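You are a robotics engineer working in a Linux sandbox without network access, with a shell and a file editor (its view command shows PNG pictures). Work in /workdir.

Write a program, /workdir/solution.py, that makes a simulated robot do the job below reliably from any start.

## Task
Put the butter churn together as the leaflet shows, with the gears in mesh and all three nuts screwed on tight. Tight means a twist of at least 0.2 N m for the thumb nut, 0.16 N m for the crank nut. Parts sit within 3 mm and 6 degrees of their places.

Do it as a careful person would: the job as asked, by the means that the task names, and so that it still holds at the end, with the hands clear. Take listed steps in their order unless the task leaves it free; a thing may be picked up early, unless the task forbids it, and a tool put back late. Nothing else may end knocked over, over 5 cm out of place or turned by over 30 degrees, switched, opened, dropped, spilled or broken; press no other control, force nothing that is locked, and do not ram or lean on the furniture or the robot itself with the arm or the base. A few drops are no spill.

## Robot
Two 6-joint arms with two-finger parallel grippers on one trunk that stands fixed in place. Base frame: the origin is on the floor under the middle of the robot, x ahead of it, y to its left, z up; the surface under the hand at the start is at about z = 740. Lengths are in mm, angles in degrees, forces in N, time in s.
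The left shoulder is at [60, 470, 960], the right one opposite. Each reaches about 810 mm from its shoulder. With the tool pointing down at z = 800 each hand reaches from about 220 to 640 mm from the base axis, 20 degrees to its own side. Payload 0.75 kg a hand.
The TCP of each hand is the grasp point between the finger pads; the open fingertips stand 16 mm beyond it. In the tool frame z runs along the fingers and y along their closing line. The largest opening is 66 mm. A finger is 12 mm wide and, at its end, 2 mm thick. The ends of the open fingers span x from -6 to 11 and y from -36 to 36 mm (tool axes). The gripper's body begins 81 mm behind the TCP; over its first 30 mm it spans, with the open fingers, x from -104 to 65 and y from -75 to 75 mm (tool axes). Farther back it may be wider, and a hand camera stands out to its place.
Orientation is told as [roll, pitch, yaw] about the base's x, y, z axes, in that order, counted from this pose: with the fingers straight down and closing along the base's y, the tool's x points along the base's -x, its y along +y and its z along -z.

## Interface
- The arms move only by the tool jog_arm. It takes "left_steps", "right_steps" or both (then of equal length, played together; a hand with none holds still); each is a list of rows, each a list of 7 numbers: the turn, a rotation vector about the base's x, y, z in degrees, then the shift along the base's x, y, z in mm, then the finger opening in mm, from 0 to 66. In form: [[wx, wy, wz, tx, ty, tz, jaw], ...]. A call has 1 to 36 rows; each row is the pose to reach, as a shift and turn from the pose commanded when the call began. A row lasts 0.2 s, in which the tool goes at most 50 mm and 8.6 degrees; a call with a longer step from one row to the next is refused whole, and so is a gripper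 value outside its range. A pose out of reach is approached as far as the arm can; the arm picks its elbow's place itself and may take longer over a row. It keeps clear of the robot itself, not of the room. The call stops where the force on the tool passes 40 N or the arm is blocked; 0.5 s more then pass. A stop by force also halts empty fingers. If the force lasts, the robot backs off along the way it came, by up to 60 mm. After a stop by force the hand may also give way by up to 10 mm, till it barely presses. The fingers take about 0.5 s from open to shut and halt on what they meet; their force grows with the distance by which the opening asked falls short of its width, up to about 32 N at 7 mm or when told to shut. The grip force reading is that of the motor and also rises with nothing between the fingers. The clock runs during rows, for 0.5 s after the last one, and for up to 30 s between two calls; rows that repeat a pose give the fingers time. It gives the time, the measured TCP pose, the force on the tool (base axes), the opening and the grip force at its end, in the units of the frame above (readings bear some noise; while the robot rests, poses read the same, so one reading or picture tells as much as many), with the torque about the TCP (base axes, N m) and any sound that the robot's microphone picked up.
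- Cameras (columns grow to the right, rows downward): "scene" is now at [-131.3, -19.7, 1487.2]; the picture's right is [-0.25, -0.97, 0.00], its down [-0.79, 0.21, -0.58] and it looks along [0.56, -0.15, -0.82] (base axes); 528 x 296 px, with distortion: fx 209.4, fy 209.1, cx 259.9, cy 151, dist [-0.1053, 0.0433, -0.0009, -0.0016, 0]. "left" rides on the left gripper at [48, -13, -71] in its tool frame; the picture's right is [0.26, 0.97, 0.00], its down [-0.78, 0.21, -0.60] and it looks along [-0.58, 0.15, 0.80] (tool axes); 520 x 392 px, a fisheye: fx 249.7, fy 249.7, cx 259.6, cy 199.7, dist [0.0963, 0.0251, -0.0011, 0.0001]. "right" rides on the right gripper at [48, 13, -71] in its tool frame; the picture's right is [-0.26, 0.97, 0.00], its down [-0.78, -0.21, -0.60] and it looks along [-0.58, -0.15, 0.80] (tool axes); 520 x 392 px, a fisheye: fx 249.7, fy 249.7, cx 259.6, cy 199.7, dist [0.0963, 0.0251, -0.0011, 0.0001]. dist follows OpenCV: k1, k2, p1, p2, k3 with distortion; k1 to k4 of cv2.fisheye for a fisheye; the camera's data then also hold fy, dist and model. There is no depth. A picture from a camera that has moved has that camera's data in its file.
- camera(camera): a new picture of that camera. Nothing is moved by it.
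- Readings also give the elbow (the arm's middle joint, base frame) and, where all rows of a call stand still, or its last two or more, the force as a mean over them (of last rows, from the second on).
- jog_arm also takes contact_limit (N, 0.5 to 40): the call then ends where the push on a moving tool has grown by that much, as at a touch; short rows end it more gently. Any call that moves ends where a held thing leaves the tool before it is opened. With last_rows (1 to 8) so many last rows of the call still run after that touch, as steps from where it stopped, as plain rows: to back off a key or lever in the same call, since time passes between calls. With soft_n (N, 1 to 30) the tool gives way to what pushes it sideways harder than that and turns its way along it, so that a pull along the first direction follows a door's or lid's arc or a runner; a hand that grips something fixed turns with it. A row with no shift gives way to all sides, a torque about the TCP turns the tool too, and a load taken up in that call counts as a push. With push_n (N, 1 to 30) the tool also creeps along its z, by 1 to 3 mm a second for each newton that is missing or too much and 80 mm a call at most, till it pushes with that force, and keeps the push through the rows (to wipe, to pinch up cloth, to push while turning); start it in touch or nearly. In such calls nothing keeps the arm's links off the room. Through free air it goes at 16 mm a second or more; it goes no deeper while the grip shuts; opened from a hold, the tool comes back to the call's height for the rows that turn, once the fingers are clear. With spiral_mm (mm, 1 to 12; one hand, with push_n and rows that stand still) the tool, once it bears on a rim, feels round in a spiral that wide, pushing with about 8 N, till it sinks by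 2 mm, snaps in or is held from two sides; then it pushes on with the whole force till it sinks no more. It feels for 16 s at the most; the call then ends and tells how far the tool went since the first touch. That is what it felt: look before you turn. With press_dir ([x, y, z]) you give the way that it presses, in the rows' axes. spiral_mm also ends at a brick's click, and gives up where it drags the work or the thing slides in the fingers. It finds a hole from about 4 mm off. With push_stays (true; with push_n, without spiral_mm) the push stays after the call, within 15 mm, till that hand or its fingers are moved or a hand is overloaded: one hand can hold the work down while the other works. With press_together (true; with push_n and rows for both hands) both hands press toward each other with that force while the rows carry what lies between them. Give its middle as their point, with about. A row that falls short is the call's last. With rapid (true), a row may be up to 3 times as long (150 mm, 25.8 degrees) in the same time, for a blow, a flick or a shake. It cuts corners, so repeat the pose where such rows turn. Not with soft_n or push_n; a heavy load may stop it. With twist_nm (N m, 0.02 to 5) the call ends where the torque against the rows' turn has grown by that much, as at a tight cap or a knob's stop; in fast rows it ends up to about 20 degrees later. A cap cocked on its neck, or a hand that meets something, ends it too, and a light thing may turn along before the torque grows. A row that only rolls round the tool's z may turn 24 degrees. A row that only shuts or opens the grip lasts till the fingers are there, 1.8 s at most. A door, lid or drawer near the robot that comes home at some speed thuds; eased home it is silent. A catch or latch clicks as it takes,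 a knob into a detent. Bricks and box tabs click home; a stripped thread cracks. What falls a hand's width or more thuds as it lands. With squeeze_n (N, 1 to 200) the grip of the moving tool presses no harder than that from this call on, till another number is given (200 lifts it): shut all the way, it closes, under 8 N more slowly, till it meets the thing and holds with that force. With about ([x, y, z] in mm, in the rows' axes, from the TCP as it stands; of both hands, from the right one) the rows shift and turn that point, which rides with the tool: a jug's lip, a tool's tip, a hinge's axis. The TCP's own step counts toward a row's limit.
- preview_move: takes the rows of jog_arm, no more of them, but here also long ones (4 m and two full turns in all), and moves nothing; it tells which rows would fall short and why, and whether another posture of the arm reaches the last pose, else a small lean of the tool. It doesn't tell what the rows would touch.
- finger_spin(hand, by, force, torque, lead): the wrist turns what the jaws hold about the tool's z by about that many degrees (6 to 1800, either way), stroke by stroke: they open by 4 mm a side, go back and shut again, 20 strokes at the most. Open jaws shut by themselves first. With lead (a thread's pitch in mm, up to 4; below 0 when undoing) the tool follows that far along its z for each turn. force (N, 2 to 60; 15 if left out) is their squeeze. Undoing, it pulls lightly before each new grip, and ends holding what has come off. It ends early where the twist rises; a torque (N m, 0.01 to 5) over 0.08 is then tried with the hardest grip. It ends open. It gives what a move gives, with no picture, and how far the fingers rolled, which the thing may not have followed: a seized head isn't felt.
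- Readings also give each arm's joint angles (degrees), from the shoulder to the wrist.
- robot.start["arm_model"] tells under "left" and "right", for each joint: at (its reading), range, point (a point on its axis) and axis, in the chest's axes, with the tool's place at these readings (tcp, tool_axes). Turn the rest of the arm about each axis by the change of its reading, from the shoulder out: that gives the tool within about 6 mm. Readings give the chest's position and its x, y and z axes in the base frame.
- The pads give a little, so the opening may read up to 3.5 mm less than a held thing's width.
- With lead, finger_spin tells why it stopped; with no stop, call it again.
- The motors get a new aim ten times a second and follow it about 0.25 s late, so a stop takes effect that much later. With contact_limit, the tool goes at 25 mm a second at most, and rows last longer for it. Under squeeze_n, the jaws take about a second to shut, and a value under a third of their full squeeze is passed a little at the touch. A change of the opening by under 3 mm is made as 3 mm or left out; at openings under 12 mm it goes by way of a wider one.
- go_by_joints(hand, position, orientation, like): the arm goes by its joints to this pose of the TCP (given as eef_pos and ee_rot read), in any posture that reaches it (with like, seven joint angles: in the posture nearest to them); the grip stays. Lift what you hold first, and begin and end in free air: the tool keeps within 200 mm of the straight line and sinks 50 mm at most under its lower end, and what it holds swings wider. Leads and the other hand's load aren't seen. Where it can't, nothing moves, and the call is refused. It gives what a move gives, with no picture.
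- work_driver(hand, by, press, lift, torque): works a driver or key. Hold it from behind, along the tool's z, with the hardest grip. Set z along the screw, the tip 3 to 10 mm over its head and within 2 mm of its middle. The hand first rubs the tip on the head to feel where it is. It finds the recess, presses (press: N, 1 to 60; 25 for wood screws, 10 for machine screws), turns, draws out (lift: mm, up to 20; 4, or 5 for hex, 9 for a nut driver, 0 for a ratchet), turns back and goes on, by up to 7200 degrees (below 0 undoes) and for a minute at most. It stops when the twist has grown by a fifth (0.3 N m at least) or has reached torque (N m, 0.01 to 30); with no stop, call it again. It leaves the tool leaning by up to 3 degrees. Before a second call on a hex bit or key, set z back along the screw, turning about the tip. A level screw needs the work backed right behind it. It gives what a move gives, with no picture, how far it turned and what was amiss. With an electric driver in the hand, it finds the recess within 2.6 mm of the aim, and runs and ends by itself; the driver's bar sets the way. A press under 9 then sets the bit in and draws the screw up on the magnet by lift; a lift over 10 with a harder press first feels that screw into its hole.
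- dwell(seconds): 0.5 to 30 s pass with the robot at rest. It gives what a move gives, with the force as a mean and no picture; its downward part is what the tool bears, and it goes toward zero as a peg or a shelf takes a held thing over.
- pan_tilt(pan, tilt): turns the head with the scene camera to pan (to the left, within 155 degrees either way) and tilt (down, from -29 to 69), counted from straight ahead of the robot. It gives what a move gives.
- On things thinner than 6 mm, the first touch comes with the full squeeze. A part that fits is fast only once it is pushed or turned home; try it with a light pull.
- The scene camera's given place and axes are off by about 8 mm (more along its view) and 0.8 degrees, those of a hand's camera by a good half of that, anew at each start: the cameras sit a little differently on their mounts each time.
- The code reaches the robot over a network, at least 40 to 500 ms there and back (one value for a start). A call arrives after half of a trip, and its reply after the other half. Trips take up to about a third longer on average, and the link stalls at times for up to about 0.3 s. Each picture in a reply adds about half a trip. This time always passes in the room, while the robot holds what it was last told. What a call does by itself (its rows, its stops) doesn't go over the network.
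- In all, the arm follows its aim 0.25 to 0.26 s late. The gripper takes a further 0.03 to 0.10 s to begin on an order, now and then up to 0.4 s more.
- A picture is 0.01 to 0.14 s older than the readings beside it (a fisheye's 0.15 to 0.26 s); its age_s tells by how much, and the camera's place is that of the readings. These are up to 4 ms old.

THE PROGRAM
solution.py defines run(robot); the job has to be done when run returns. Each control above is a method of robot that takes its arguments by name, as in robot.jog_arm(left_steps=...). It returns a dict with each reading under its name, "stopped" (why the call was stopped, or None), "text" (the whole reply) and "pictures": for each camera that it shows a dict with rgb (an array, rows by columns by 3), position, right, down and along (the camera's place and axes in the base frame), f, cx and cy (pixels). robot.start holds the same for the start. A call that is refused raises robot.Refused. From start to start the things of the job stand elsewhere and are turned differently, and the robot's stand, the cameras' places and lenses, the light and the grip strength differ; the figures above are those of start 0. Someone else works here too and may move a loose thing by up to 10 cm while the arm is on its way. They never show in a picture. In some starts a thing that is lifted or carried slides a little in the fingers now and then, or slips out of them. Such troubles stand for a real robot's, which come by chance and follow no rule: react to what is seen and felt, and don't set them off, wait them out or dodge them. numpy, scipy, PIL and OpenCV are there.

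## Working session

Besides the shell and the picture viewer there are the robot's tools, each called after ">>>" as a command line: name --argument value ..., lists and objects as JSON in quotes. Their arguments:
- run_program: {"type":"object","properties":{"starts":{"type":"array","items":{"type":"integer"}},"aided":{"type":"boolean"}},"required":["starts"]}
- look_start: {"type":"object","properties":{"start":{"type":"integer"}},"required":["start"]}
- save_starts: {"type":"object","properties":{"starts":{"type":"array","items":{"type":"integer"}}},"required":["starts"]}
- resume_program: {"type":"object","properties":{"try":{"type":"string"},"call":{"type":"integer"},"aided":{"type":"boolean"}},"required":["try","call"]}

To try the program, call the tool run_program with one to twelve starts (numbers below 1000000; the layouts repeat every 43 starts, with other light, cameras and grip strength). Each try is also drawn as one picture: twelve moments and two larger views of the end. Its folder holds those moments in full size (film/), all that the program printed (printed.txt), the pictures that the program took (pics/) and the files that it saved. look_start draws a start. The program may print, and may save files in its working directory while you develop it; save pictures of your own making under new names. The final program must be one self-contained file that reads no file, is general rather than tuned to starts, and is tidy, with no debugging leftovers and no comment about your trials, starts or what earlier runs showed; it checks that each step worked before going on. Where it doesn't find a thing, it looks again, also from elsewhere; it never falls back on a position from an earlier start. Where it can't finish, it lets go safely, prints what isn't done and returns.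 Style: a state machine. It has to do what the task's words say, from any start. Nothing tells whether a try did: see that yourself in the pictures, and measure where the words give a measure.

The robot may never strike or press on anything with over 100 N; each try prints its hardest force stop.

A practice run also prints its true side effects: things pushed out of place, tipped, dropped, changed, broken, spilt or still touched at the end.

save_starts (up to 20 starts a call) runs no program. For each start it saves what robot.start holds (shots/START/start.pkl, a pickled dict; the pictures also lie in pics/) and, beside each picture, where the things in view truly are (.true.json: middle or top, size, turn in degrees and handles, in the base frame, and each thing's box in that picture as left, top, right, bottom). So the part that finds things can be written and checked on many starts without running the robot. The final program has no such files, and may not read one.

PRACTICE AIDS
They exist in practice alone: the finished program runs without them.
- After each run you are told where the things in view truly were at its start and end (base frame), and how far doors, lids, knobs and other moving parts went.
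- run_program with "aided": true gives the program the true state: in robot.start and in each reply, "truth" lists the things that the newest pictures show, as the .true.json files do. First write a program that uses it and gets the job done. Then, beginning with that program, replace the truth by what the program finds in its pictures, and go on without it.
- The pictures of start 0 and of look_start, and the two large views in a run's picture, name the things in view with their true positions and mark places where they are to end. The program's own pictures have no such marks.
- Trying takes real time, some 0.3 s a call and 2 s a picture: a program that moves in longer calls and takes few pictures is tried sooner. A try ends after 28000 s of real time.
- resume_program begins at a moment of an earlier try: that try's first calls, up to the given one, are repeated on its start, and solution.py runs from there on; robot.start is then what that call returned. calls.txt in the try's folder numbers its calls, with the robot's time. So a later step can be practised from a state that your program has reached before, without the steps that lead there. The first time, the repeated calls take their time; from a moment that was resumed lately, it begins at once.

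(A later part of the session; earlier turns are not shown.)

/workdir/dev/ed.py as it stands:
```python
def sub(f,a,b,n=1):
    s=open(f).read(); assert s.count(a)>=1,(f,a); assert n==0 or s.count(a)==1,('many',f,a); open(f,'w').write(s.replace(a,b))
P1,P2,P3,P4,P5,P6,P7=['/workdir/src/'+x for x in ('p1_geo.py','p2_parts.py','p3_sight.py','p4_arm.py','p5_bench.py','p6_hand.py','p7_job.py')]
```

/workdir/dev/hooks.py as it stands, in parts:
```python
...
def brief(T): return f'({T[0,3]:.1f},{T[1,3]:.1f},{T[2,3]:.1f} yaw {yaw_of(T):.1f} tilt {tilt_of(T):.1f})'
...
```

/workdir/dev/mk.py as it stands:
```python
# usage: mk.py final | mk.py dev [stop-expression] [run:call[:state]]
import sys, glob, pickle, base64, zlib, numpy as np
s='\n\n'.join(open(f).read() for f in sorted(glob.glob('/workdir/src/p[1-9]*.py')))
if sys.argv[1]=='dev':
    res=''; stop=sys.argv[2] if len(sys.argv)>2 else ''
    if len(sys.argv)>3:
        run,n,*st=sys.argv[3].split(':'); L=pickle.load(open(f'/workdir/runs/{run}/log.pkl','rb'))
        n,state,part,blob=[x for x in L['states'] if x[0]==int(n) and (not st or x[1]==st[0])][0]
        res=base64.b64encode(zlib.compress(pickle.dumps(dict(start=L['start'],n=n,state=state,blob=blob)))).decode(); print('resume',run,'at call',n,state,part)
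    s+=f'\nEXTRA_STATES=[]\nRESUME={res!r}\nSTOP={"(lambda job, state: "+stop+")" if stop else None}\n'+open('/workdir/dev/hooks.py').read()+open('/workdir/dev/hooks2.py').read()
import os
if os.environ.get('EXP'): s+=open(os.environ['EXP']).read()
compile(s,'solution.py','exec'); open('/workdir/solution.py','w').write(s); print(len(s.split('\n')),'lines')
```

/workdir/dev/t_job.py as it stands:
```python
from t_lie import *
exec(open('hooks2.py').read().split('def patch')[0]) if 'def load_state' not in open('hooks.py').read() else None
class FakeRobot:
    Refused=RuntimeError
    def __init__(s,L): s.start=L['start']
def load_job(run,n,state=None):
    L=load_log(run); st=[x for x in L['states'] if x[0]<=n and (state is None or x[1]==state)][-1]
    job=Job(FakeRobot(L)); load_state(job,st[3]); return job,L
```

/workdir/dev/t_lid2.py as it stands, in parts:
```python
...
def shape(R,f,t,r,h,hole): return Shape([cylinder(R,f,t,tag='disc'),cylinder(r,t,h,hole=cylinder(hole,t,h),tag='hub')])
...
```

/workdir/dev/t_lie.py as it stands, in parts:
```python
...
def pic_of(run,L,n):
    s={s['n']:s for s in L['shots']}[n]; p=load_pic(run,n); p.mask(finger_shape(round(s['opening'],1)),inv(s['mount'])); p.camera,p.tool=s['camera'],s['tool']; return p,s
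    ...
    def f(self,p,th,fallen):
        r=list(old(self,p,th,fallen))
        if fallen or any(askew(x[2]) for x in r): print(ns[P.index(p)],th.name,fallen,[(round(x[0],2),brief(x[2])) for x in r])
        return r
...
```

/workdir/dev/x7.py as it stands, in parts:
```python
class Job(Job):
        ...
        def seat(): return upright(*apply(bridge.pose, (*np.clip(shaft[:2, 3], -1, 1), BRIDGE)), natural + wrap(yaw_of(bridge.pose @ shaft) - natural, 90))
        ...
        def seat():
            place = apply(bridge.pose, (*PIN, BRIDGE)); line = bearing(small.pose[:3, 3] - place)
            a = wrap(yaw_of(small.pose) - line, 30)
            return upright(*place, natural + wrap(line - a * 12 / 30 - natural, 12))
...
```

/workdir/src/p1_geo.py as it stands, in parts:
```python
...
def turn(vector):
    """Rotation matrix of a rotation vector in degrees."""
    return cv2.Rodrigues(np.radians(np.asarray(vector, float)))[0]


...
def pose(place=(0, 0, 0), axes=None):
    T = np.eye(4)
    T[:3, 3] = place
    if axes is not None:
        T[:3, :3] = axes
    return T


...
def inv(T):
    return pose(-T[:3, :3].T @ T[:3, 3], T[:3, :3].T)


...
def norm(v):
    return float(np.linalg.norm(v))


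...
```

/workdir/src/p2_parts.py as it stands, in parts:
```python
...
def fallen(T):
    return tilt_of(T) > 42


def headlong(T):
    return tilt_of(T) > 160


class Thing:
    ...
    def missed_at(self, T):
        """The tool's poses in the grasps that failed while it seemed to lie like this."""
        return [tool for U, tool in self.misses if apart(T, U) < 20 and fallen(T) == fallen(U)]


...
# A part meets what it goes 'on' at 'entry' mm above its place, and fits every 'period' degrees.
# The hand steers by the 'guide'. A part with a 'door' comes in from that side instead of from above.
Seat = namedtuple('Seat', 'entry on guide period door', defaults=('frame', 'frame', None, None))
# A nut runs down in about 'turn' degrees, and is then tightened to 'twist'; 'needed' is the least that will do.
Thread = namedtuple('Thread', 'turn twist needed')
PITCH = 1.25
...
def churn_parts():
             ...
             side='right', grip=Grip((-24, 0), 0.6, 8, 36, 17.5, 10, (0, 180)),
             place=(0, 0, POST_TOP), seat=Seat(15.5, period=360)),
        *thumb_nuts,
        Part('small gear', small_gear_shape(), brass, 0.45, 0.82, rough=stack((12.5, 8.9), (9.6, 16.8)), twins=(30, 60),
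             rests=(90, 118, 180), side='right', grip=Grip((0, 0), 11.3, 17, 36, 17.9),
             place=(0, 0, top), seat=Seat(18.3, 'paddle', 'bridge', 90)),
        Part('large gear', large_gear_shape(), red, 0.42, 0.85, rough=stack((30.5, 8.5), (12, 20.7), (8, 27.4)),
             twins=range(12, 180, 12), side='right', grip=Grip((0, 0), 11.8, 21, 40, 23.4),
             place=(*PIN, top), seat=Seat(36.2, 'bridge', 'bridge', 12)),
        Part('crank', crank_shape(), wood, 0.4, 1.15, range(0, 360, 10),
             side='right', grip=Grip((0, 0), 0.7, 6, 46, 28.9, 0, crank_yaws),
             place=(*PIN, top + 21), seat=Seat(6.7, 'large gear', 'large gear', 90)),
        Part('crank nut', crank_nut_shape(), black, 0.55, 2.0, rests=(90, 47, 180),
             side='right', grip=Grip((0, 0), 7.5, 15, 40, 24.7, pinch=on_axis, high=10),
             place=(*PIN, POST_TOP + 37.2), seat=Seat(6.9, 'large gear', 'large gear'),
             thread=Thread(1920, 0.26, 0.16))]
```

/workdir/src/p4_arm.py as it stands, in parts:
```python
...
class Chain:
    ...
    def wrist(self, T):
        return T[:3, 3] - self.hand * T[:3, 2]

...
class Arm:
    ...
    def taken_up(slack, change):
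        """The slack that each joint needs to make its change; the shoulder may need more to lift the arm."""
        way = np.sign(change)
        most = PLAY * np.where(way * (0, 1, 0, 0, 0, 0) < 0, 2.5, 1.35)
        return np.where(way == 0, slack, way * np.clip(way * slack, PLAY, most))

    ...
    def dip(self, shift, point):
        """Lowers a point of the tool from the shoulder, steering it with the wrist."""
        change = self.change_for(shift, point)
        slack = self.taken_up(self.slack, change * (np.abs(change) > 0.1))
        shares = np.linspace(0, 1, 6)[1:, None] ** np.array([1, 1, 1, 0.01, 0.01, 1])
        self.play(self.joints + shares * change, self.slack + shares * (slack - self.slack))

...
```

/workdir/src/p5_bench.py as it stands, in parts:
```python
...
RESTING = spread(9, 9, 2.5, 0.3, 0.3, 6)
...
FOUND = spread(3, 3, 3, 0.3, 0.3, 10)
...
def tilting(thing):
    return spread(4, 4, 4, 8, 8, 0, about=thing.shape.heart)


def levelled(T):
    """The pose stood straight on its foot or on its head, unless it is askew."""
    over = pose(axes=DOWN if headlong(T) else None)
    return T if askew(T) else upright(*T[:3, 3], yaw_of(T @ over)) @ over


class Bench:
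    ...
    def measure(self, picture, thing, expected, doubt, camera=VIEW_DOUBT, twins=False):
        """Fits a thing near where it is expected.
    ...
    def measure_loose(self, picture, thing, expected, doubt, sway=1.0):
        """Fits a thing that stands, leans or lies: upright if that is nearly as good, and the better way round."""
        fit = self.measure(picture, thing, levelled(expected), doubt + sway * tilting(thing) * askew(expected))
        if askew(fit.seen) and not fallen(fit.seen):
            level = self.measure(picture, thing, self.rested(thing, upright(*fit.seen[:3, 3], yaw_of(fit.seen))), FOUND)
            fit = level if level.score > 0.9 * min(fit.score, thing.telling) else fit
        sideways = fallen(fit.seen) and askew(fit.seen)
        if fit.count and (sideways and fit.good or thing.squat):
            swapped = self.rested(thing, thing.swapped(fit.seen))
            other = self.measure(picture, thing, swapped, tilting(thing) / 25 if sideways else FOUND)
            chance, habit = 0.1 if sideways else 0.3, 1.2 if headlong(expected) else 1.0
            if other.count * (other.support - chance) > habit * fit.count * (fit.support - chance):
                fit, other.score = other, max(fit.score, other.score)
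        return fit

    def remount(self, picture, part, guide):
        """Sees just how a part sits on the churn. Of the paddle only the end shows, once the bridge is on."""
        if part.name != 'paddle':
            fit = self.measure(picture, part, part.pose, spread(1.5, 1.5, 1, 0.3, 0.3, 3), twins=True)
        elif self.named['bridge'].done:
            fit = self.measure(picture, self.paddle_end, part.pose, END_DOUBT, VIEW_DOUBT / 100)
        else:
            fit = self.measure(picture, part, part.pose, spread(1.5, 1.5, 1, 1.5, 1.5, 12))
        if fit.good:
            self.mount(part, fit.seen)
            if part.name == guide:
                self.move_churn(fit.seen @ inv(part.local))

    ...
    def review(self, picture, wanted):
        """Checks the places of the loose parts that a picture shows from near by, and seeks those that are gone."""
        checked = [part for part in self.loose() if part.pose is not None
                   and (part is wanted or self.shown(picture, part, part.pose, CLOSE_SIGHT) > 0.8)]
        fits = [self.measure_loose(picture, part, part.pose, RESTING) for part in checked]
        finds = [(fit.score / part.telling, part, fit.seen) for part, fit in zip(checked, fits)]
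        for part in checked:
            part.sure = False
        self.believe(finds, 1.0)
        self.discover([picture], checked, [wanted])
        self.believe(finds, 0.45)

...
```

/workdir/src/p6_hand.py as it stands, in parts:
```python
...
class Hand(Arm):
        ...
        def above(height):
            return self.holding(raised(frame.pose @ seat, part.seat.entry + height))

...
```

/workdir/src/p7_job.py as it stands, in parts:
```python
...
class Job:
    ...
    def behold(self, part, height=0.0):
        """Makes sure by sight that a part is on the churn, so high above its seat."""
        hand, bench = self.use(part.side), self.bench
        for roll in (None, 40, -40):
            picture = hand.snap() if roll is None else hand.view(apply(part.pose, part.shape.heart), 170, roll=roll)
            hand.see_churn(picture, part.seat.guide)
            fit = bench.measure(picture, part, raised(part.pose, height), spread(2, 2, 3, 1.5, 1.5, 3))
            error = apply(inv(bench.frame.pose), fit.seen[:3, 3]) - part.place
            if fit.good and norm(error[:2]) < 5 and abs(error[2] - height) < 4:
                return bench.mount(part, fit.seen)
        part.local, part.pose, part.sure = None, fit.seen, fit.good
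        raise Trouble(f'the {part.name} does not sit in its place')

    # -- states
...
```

```bash
cd /workdir/dev; cat t_lie.py | head -30; cat > e.py <<'EOF'
from ed import *
sub(P4, """        slack = self.taken_up(self.slack, change * (np.abs(change) > 0.1))
""", """        slack = self.taken_up(self.slack, change * (np.abs(change) > 0.1)) * (1, 1, 1, 0.6, 0.2, 1)
""")
sub(P4, '"""Lowers a point of the tool from the shoulder, steering it with the wrist."""', '"""Lowers a point of the tool from the shoulder, steering it with the wrist, which hardly sticks meanwhile."""')
sub(P5, '''    def remount(self''', '''    def tipped(self, picture, part):
        """The best fit of a part that may have caught on something at its place and tipped to any side."""
        heart = pose(part.shape.heart)
        tips = [heart @ pose(axes=turn(15 * sign * axis)) @ inv(heart) for axis in np.eye(3)[:2] for sign in (1, -1)]
        fits = [self.measure(picture, part, levelled(part.pose) @ tip, FOUND + tilting(part)) for tip in tips]
        return max(fits, key=lambda fit: fit.score)

    def remount(self''')
sub(P5, """        finds = [(fit.score / part.telling, part, fit.seen) for part, fit in zip(checked, fits)]
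""", """        finds = [(fit.score / part.telling, part, fit.seen) for part, fit in zip(checked, fits)]
        if wanted.missed_at(wanted.pose) and not fallen(wanted.pose):
            fit = self.tipped(picture, wanted)
            finds.append((0.9 * fit.score / wanted.telling, wanted, fit.seen))
""")
sub(P5, "chance, habit = 0.1 if sideways else 0.3, 1.2 if headlong(expected) else 1.0", "chance = 0.1 if sideways else 0.3\n            habit = 1.2 if headlong(expected) or len(thing.misses) > 1 else 1.0")
sub(P2, """# The hand steers by the 'guide'. A part with a 'door' comes in from that side instead of from above.
Seat = namedtuple('Seat', 'entry on guide period door', defaults=('frame', 'frame', None, None))
""", """# The hand steers by the 'guide'. A part with a 'door' comes in from that side instead of from above.
# One that is seen more than 'proud' mm above its place has caught on something.
Seat = namedtuple('Seat', 'entry on guide period door proud', defaults=('frame', 'frame', None, None, 4.0))
""")
sub(P2, "seat=Seat(36.2, 'bridge', 'bridge', 12))", "seat=Seat(36.2, 'bridge', 'bridge', 12, proud=6.5))")
sub(P7, "norm(error[:2]) < 5 and abs(error[2] - height) < 4:", "norm(error[:2]) < 5 and -6 < error[2] - height < part.seat.proud:")
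sub(P7, """        part.local, part.pose, part.sure = None, fit.seen, fit.good
""", """        part.local, part.pose, part.sure = None, fit.seen, fit.good
        part.misses.append((part.pose, part.pose))
""")
EOF
python3 e.py; python3 mk.py dev; cat > t_tip.py <<'EOF'
from t_job import *
import time
job,L=load_job('059_start177',259,'find'); part=job.part; b=job.bench
for n in (250,252,254,261,263,273):
    p=pic_of('059_start177',L,n) if pic_of.__code__.co_argcount==3 else pic_of('059_start177',n)
    t=time.time(); f=b.tipped(p,part); g=b.measure_loose(p,part,part.pose,RESTING); h=b.measure_loose(p,part,f.seen,RESTING)
    print(n,brief(f.seen),round(f.support,2),round(f.score,2),'| plain',brief(g.seen),round(g.score,2),'| again',brief(h.seen),round(h.score,2),round(time.time()-t,1))
EOF
python3 t_tip.py
```

```text
from show import *
import time
exec(open('hooks.py').read())
def load_bench(L,n):
    st=[x for x in L["states"] if x[0]<=n][-1]; d=pickle.loads(st[3]); b=Bench()
    for t,v in zip([b.frame,*b.trays,*b.parts],d['things']): t.__dict__.update(v)
    return b
def pic_of(run,L,n):
    s={s['n']:s for s in L['shots']}[n]; p=load_pic(run,n); p.mask(finger_shape(round(s['opening'],1)),inv(s['mount'])); p.camera,p.tool=s['camera'],s['tool']; return p,s
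if __name__=='__main__':
    run=sys.argv[1]; L=load_log(run); print([(x[0],x[1]) for x in L['states']][:12])
    S=[x[0] for x in L['states']]; k=[i for i,x in enumerate(L['states']) if x[1]=='survey'][0]
    b=load_bench(L,S[k]); ns=[s['n'] for s in L['shots'] if S[k]<s['n']<=S[k+1]][:6]
    P=[pic_of(run,L,n)[0] for n in ns]; t=time.time()
    old=Bench.finds
    def f(self,p,th,fallen):
        r=list(old(self,p,th,fallen))
        if fallen or any(askew(x[2]) for x in r): print(ns[P.index(p)],th.name,fallen,[(round(x[0],2),brief(x[2])) for x in r])
        return r
    Bench.finds=f
    b.discover(P,[*b.trays,*b.parts]); print(time.time()-t)
    for x in b.parts: print(x.name, x.sure and brief(x.pose), x.sure and x.pose[:3,2])
    print([(t['centre'],t['tilt'],t['yaw']) for s in L['shots'] for t in true_items(s['truth'],'first thumb nut') if t['tilt']>5][:1])
2460 linesTraceback (most recent call last):
  File "/workdir/dev/t_tip.py", line 6, in <module>
    t=time.time(); f=b.tipped(p,part); g=b.measure_loose(p,part,part.pose,RESTING); h=b.measure_loose(p,part,f.seen,RESTING)
                     ~~~~~~~~^^^^^^^^
  File "/workdir/src/p5_bench.py", line 199, in tipped
    fits = [self.measure(picture, part, levelled(part.pose) @ tip, FOUND + tilting(part)) for tip in tips]
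            ~~~~~~~~~~~~^^^^^^^^^^^^^^^^^^^^^^^^^^^^^^^^^^^^^^^^^^^^^^^^^^^^^^^^^^^^^^^^^
  File "/workdir/src/p5_bench.py", line 153, in measure
    view = inv(picture.camera)
               ^^^^^^^^^^^^^^
AttributeError: 'tuple' object has no attribute 'camera'
```

```bash
cd /workdir; ls; ls dev | head -100; wc -l src/*; cat dev/t_tip.py
```

```text
dev
pics
runs
shots
solution.py
src
start0
tools
a.pkl
b.pkl
ba.py
ba1.pkl
ba2.pkl
ba3.pkl
base0.py
bench.py
bench0.pkl
bench_prep.py
coarse.pkl
cov.pkl
cq.pkl
cq.py
cq2.py
d1.py
d2.py
d3.py
d4.py
d5.py
d6.py
d7.py
dip2.pkl
e.py
e1.py
e2.py
e2a.py
e3.py
e4.py
e5.py
ed.py
fing.pkl
fing.py
flip.pkl
hooks.py
hooks2.py
kin_dev.py
lib.py
main1.py
mk.py
mnt.pkl
o1.txt
o2.txt
p1_geo.py
p1_old.py
plot.py
prev_rows.pkl
r1.pkl
r2.pkl
s1.py
shapes_dev.py
show.py
sm.py
src_v1
src_v2
src_v3
src_v4
src_v5
src_v6
t_ask.py
t_bias.py
t_bias2.py
t_buf.py
t_cal.py
t_cov.py
t_cov2.py
t_cov3.py
t_cr.py
t_dbg.py
t_dip.py
t_dip2.py
t_flip.py
t_flip2.py
t_flip3.py
t_h.py
t_hh.py
t_hv.py
t_inj.py
t_jar.py
t_job.py
t_lid.py
t_lid2.py
t_lie.py
t_lie2.py
t_lie3.py
t_lie4.py
t_lie5.py
t_lie6.py
t_mnt.py
t_mnt2.py
t_mnt3.py
t_mount.py
t_plate.py
t_play.py
t_post.py
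t_prev.py
t_prev2.py
t_prev3.py
t_prev4.py
t_sh.py
   296 src/p1_geo.py
   288 src/p2_parts.py
   257 src/p3_sight.py
   345 src/p4_arm.py
   335 src/p5_bench.py
   441 src/p6_hand.py
   316 src/p7_job.py
  2278 total
from t_job import *
import time
job,L=load_job('059_start177',259,'find'); part=job.part; b=job.bench
for n in (250,252,254,261,263,273):
    p=pic_of('059_start177',L,n) if pic_of.__code__.co_argcount==3 else pic_of('059_start177',n)
    t=time.time(); f=b.tipped(p,part); g=b.measure_loose(p,part,part.pose,RESTING); h=b.measure_loose(p,part,f.seen,RESTING)
    print(n,brief(f.seen),round(f.support,2),round(f.score,2),'| plain',brief(g.seen),round(g.score,2),'| again',brief(h.seen),round(h.score,2),round(time.time()-t,1))
```

```bash
cd /workdir; cat src/p5_bench.py
```

```text
# ---------------------------------------------------------------- the table and what stands on it

NEAR_SIDE, FAR_SIDE, HALF_WIDTH = 180.0, 720.0, 520.0
BUFFET_FRONT, BUFFET_TOP = 380.0, 902.0
TRAY_SIZES = [(245, 270, 14), (118, 355, 20)]
SIGHT, CLOSE_SIGHT = 520.0, 340.0
STANDS = [(295, -55), (280, -45), (265, -35), (250, -30)]
RESTING = spread(9, 9, 2.5, 0.3, 0.3, 6)
KNOWN = spread(2.5, 2.5, 1.2, 0.3, 0.3, 2)
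STEADY = spread(1.5, 1.5, 0.8, 0.2, 0.2, 0.4)
FOUND = spread(3, 3, 3, 0.3, 0.3, 10)
END_DOUBT = spread(1.4, 1.4, 0.4, 0.05, 0.05, 6)
VIEW_DOUBT = spread(1.2, 1.2, 1.2, 0.3, 0.3, 0.3)


def tilting(thing):
    return spread(4, 4, 4, 8, 8, 0, about=thing.shape.heart)


def levelled(T):
    """The pose stood straight on its foot or on its head, unless it is askew."""
    over = pose(axes=DOWN if headlong(T) else None)
    return T if askew(T) else upright(*T[:3, 3], yaw_of(T @ over)) @ over


class Bench:
    """All that is known of the frame, the parts and the trays.

    The table's middle is where the frame stood at first; a buffet stands at its left side.
    """

    def __init__(self):
        self.frame = Thing('frame', frame_shape(), green, 0.42, 1.0, range(-90, 90, 15), twins=(180,))
        self.frame.local = np.eye(4)
        self.trays = [Thing('tray', tray_shape(*size), white, 0.65, 1.9, range(0, 180, 6)) for size in TRAY_SIZES]
        self.parts = churn_parts()
        self.paddle_end = Thing('paddle end', paddle_end_shape(), grey, 0.45, 1.5, range(0, 90, 15))
        self.stud_end = Thing('stud end', stud_end_shape(), grey, 0.55, 1.5)
        self.named = {thing.name: thing for thing in (self.frame, *self.parts)}
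        self.middle = 0.0

    def loose(self):
        return [part for part in self.parts if part.local is None and part.held is None]

    def known(self):
        return [thing for thing in (self.frame, *self.trays, *self.parts) if thing.pose is not None]

    def on_plate(self, places):
        """Which places lie within the outline of the frame's plate."""
        return self.frame.shape.solids[0].distance(apply(inv(self.frame.pose), places) * (1, 1, 0) + UP) < 0

    def floor(self, place):
        """The height of the table at a place, or of the tray or the frame's plate there."""
        if self.on_plate([(*place, TABLE)])[0]:
            return TABLE + PLATE
        hollows = [tray.shape.solids[0].hole.distance(apply(inv(tray.pose), [(*place, TABLE)]))
                   for tray in self.trays if tray.sure]
        return TABLE + TRAY_FLOOR * any(depth < 0 for depth in hollows)

    def rested(self, thing, T):
        """The pose stood straight on that floor, unless it is askew or on top of something else."""
        foot = T[2, 3] - thing.shape.height * headlong(T)
        return raised(levelled(T), 0 if askew(T) or foot > TABLE + 25 else self.floor(T[:2, 3]) - foot)

    def gap(self, points, margins=0.0, without=None):
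        """How much room these points have, beyond their margins, from all that stands about."""
        (x, y, z), margins = points.T, np.broadcast_to(margins, len(points))
        from_buffet = np.max([BUFFET_FRONT - x, self.middle + HALF_WIDTH - y, z - BUFFET_TOP], 0)
        gap = min(30.0, float((from_buffet - margins).min()))
        for thing in self.known():
            if thing is not without and thing.held is None:
                local, shape = apply(inv(thing.pose), points), thing.rough
                near = (np.hypot(local[:, 0], local[:, 1]) < shape.radius + 40) & (local[:, 2] < shape.height + 40)
                if near.any():
                    gap = min(gap, float((shape.distance(local[near]) - margins[near]).min()))
        return gap

    def could_rest(self, part, T):
        """Whether a part can stay so: on its foot, on its side, on its head, or leaning on something."""
        points = apply(T, part.skin)
        if fallen(T):
            stable = any(abs(tilt_of(T) - rest) < 14 for rest in part.rests)
        else:
            stable = not askew(T) or self.gap(points, without=part) < 10
        return stable and points[:, 2].min() > TABLE - 9

    # -- the churn

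    def move_churn(self, T):
        for thing in (self.frame, *self.parts):
            if thing.local is not None:
                thing.pose = T @ thing.local

    def mount(self, part, T):
        """Notes that a part sits on the churn, by where its top is."""
        local = inv(self.frame.pose) @ T
        part.local = upright(*apply(local, (0, 0, part.shape.height))[:2], part.place[2], yaw_of(local))
        part.pose, part.sure = self.frame.pose @ part.local, True

    def seats(self, part):
        """The poses in the frame in which a part fits onto what it goes on."""
        on = self.named[part.seat.on]
        place, yaw = apply(on.local, part.place - on.place), yaw_of(on.local)
        if part.name == 'large gear':
            pinion = self.named['small gear'].local
            line = bearing(pinion[:3, 3] - place)
            yaw = line - wrap(yaw_of(pinion) - line, 30) * 12 / 30
        return [upright(*place, yaw + more) for more in range(0, 360, part.seat.period or 10)]

    def lane(self):
        """The frame's way to a stand where both hands reach it from above: first nearer, then sideways."""
        start = upright(*self.frame.pose[:2, 3], TABLE, yaw_of(self.frame.pose))
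        for x, y in STANDS:
            stand = upright(x, y, TABLE, 180 * round(yaw_of(start) / 180))
            corners = [start, shifted(start, (x - start[0, 3], 0, 0)), stand]
            lane = [between(A, B, share) for A, B in zip(corners, corners[1:])
                    for share in np.linspace(0, 1, int(apart(A, B) / 70) + 2)[1:]]
            if not any(self.swept(tray, tray.pose, lane[-2:]) for tray in self.trays if tray.sure):
                break
        return lane

    def swept(self, thing, T, lane):
        points = apply(T, thing.rough.points) * (1, 1, 0) + (0, 0, TABLE + 5)
        return any(self.frame.shape.solids[0].distance(apply(inv(U), points)).min() < 12 for U in lane)

    def hinders(self, part, T, lane, margin=0.0):
        """Whether a part would be in the frame's way, or too near its posts to be picked up."""
        posts = apply(lane[-1], [(POST[0], side * POST[1], 0) for side in (1, -1)])
        on_table = apply(T, part.skin)[:, 2].min() < TABLE + 3
        cramped = np.linalg.norm((posts - T[:3, 3])[:, :2], axis=1).min() < 105 + margin
        return cramped or on_table and self.swept(part, T, lane)

    # -- seeing

    def table_spots(self, picture, step, sight=SIGHT):
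        """A grid over the part of the table that a picture shows."""
        grid = np.mgrid[NEAR_SIDE:FAR_SIDE:step, -HALF_WIDTH:HALF_WIDTH:step, :1]
        spots = grid.reshape(3, -1).T + (0, self.middle, TABLE)
        seen = apply(inv(picture.camera), spots + 15 * UP)
        return spots[picture.shows(picture.project(seen)) & (np.linalg.norm(seen, axis=1) < sight) & (seen[:, 2] > 0)]

    @staticmethod
    def shown(picture, thing, T, sight=SIGHT + 60):
        """The share of a thing that a picture would show."""
        points = apply(inv(picture.camera) @ T, thing.rough.points)
        return float((picture.shows(picture.project(points)) & (np.linalg.norm(points, axis=1) < sight)).mean())

    def measure(self, picture, thing, expected, doubt, camera=VIEW_DOUBT, twins=False):
        """Fits a thing near where it is expected.

        The fit tells where it was 'seen', what 'share' of it showed, its 'score' and whether it is 'good'.
        """
        view = inv(picture.camera)
        screens = [(other.rough, view @ other.pose) for other in self.known()
                   if other is not thing and other.sure and apart(other.pose, expected) < 150]

        def belief(T):
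            lever = carry_over(inv(T))
            return T, doubt + lever @ camera @ lever.T

        def match(T):
            points, directions, sides = sketch(picture, thing.shape, T, screens, 900)
            pixels, normals = picture.normals(apply(T, points)[None], directions[None] @ T[:3, :3].T)
            likenesses = likeness(picture, pixels, normals, sides, thing.colour, 1)
            return float(likenesses.sum() / max(picture.shows(pixels).sum(), 1))

        prior, least = belief(view @ expected), thing.least * (0.75 if fallen(expected) else 1)
        fit = Fit(picture, thing.shape, hunt(picture, thing.shape, thing.colour, *prior, screens)[0], *prior, screens)
        if abs(fit.support - least) < 0.15:
            fit = max(fit, Fit(picture, thing.shape, prior[0], *prior, screens), key=lambda fit: fit.merit)
        if twins and thing.twins and fit.count:
            twist = max((upright(0, 0, 0, yaw) for yaw in (0, *thing.twins)), key=lambda twist: match(fit.pose @ twist))
            fit = Fit(picture, thing.shape, fit.pose @ twist, *belief(prior[0] @ twist), screens)
        fit.seen, fit.good = picture.camera @ fit.pose, fit.support >= least and fit.count >= 25
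        fit.score = fit.support + match(fit.pose) if fit.good else 0.0
        fit.share = fit.count / np.clip(len(outline(picture, thing.shape, fit.pose, whole=True)[0]), 1, 900)
        return fit

    def measure_loose(self, picture, thing, expected, doubt, sway=1.0):
        """Fits a thing that stands, leans or lies: upright if that is nearly as good, and the better way round."""
        fit = self.measure(picture, thing, levelled(expected), doubt + sway * tilting(thing) * askew(expected))
        if askew(fit.seen) and not fallen(fit.seen):
            level = self.measure(picture, thing, self.rested(thing, upright(*fit.seen[:3, 3], yaw_of(fit.seen))), FOUND)
            fit = level if level.score > 0.9 * min(fit.score, thing.telling) else fit
        sideways = fallen(fit.seen) and askew(fit.seen)
        if fit.count and (sideways and fit.good or thing.squat):
            swapped = self.rested(thing, thing.swapped(fit.seen))
            other = self.measure(picture, thing, swapped, tilting(thing) / 25 if sideways else FOUND)
            chance = 0.1 if sideways else 0.3
            habit = 1.2 if headlong(expected) or len(thing.misses) > 1 else 1.0
            if other.count * (other.support - chance) > habit * fit.count * (fit.support - chance):
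                fit, other.score = other, max(fit.score, other.score)
        return fit

    def tipped(self, picture, part):
        """The best fit of a part that may have caught on something at its place and tipped to any side."""
        heart = pose(part.shape.heart)
        tips = [heart @ pose(axes=turn(15 * sign * axis)) @ inv(heart) for axis in np.eye(3)[:2] for sign in (1, -1)]
        fits = [self.measure(picture, part, levelled(part.pose) @ tip, FOUND + tilting(part)) for tip in tips]
        return max(fits, key=lambda fit: fit.score)

    def remount(self, picture, part, guide):
        """Sees just how a part sits on the churn. Of the paddle only the end shows, once the bridge is on."""
        if part.name != 'paddle':
            fit = self.measure(picture, part, part.pose, spread(1.5, 1.5, 1, 0.3, 0.3, 3), twins=True)
        elif self.named['bridge'].done:
            fit = self.measure(picture, self.paddle_end, part.pose, END_DOUBT, VIEW_DOUBT / 100)
        else:
            fit = self.measure(picture, part, part.pose, spread(1.5, 1.5, 1, 1.5, 1.5, 12))
        if fit.good:
            self.mount(part, fit.seen)
            if part.name == guide:
                self.move_churn(fit.seen @ inv(part.local))

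    def find_stud(self, picture, nut):
        """Moves a thumb nut's place from the middle of the bridge's eye to where the stud is."""
        bridge = self.named['bridge']
        fit = self.measure(picture, self.stud_end, self.frame.pose @ self.seats(nut)[0], END_DOUBT, VIEW_DOUBT / 100)
        if fit.good:
            nut.place[:2] = (apply(inv(bridge.pose), fit.seen[:3, 3]) + bridge.place)[:2]

    def blank_churn(self, picture):
        """Blanks out the parts on the churn, so that none of them is taken for a loose one."""
        for part in self.parts:
            if part.local is not None and not part.shape.clear:
                picture.mask(part.rough, inv(picture.camera) @ part.pose, 4)
        return picture

    def review(self, picture, wanted):
        """Checks the places of the loose parts that a picture shows from near by, and seeks those that are gone."""
        checked = [part for part in self.loose() if part.pose is not None
                   and (part is wanted or self.shown(picture, part, part.pose, CLOSE_SIGHT) > 0.8)]
        fits = [self.measure_loose(picture, part, part.pose, RESTING) for part in checked]
        finds = [(fit.score / part.telling, part, fit.seen) for part, fit in zip(checked, fits)]
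        if wanted.missed_at(wanted.pose) and not fallen(wanted.pose):
            fit = self.tipped(picture, wanted)
            finds.append((0.9 * fit.score / wanted.telling, wanted, fit.seen))
        for part in checked:
            part.sure = False
        self.believe(finds, 1.0)
        self.discover([picture], checked, [wanted])
        self.believe(finds, 0.45)

    def candidates(self, picture, thing, shape, lies, near=None):
        """Poses at which a picture may show a thing."""
        spots = self.table_spots(picture, 7.0 if thing in self.trays else 3.5)
        if near is not None:
            spots = spots[np.linalg.norm(spots - near[:3, 3], axis=1) < 130]
        beside_ring = self.on_plate(spots) & (np.linalg.norm(spots - self.frame.pose[:3, 3], axis=1) > 58)
        spots[:, 2] += np.where(beside_ring, PLATE, TRAY_FLOOR / 2)
        poses = [T for _, T in sweep(picture, shape, thing.colour, spots, lies)]
        least = 0.5 if thing in self.trays else 0.7
        return [T for T in poses if self.shown(picture, thing, T) > least and not self.taken(thing, T)]

    def leaning_in_jar(self, picture, paddle):
        """Poses at which a picture may show the paddle with its foot beside the socket, leaning on the jar's rim."""
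        poses, jar = [], self.named['jar']
        for tilt in (12, 20, 28, 36) if self.shown(picture, jar, jar.pose) > 0.7 else ():
            leaning = pose((12 - tilt, 0, 17), turn((0, tilt, 0)))
            lies = [upright(0, 0, 0, heading) @ leaning @ upright(0, 0, 0, yaw)
                    for heading in range(0, 360, 15) for yaw in (0, 30, 60)]
            poses += [T for _, T in sweep(picture, paddle.shape, paddle.colour, jar.pose[None, :3, 3], lies)]
        return poses

    def standing(self, picture, thing, doubt=FOUND, near=None):
        """Fits of a thing at the places where it may stand."""
        lies = [upright(0, 0, 0, yaw) for yaw in thing.yaws]
        poses = self.candidates(picture, thing, thing.rough, lies, near)
        return [self.measure(picture, thing, T, doubt) for T in poses]

    def upset(self, picture, part):
        """Fits of a part at the places where it may lean on something or has toppled."""
        poses = [fit.seen for fit in self.standing(picture, part, FOUND + tilting(part), part.pose)
                 if fit.good and askew(fit.seen) and not fallen(fit.seen)]
        if part.rests:
            lies = [part.lying(tilt, yaw) for tilt in part.rests for yaw in range(0, 360 if tilt < 180 else 30, 15)]
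            poses += self.candidates(picture, part, part.shape, lies, part.pose)
        if self.goes_into(part, self.named['jar']):
            poses += self.leaning_in_jar(picture, part)
        fits = [self.measure_loose(picture, part, T, FOUND) for T in poses]
        return [fit for fit in fits if fit.support > part.least + 0.1 and self.could_rest(part, fit.seen)]

    @staticmethod
    def search(pictures, things, fits):
        """The trust, thing and pose of each fit that the pictures give for things whose places are not known."""
        def trust(thing, fit):
            return fit.score / thing.telling * min(fit.share / 0.7, 1) * (1.1 if fallen(fit.seen) else 1)

        finds = []
        for picture in pictures:
            finds += [(trust(thing, fit), thing, fit.seen)
                      for thing in things if not thing.sure for fit in fits(picture, thing)]
            picture.maps.clear()
        return finds

    def discover(self, pictures, things, perhaps_upset=(), least=1.0):
        """Looks all over the pictures for things: first the trays, then what clearly stands upright, then the rest."""
        finds = self.search(pictures, things, self.standing)
        self.believe([find for find in finds if find[1] in self.trays], 1.0)
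        finds = [find for find in finds if find[1] not in self.trays]
        self.believe(finds, 1.12)
        self.believe(finds + self.search(pictures, perhaps_upset, self.upset), least)

    def believe(self, finds, least):
        """Notes the finds that deserve enough trust, the best first; a place that misled before counts less."""
        finds = [(trust * 0.8 ** len(thing.missed_at(T)), thing, T) for trust, thing, T in finds]
        for trust, thing, T in sorted(finds, key=lambda find: -find[0]):
            if trust > least and not thing.sure and not self.taken(thing, T):
                self.note(thing, T)

    def taken(self, thing, T):
        return any(other.sure for other in self.overlapping(thing, T))

    @staticmethod
    def goes_into(thing, other):
        return (thing.name, other.name) == ('paddle', 'jar') and other.local is not None

    def overlapping(self, thing, T):
        """The things whose room this one would take at T."""
        def within(a, A, b, B):
            gap = b.rough.distance(apply(inv(B) @ A, [(0, 0, 6), a.rough.heart])).min()
            return gap < (2 if self.frame in (a, b) else 6)

        if thing in self.trays:
            return [tray for tray in self.trays if tray is not thing and tray.sure and apart(tray.pose, T) < 170]
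        return [other for other in self.known()
                if other not in (thing, *self.trays) and T[2, 3] < TABLE + 60 and not self.goes_into(thing, other)
                and (within(thing, T, other, other.pose) or within(other, other.pose, thing, T))]

    def note(self, thing, T):
        for other in self.overlapping(thing, T):
            if other.local is None:
                other.pose = None
        thing.pose = upright(*T[:2, 3], TABLE, yaw_of(T)) if thing in self.trays else self.rested(thing, T)
        thing.sure = True
```

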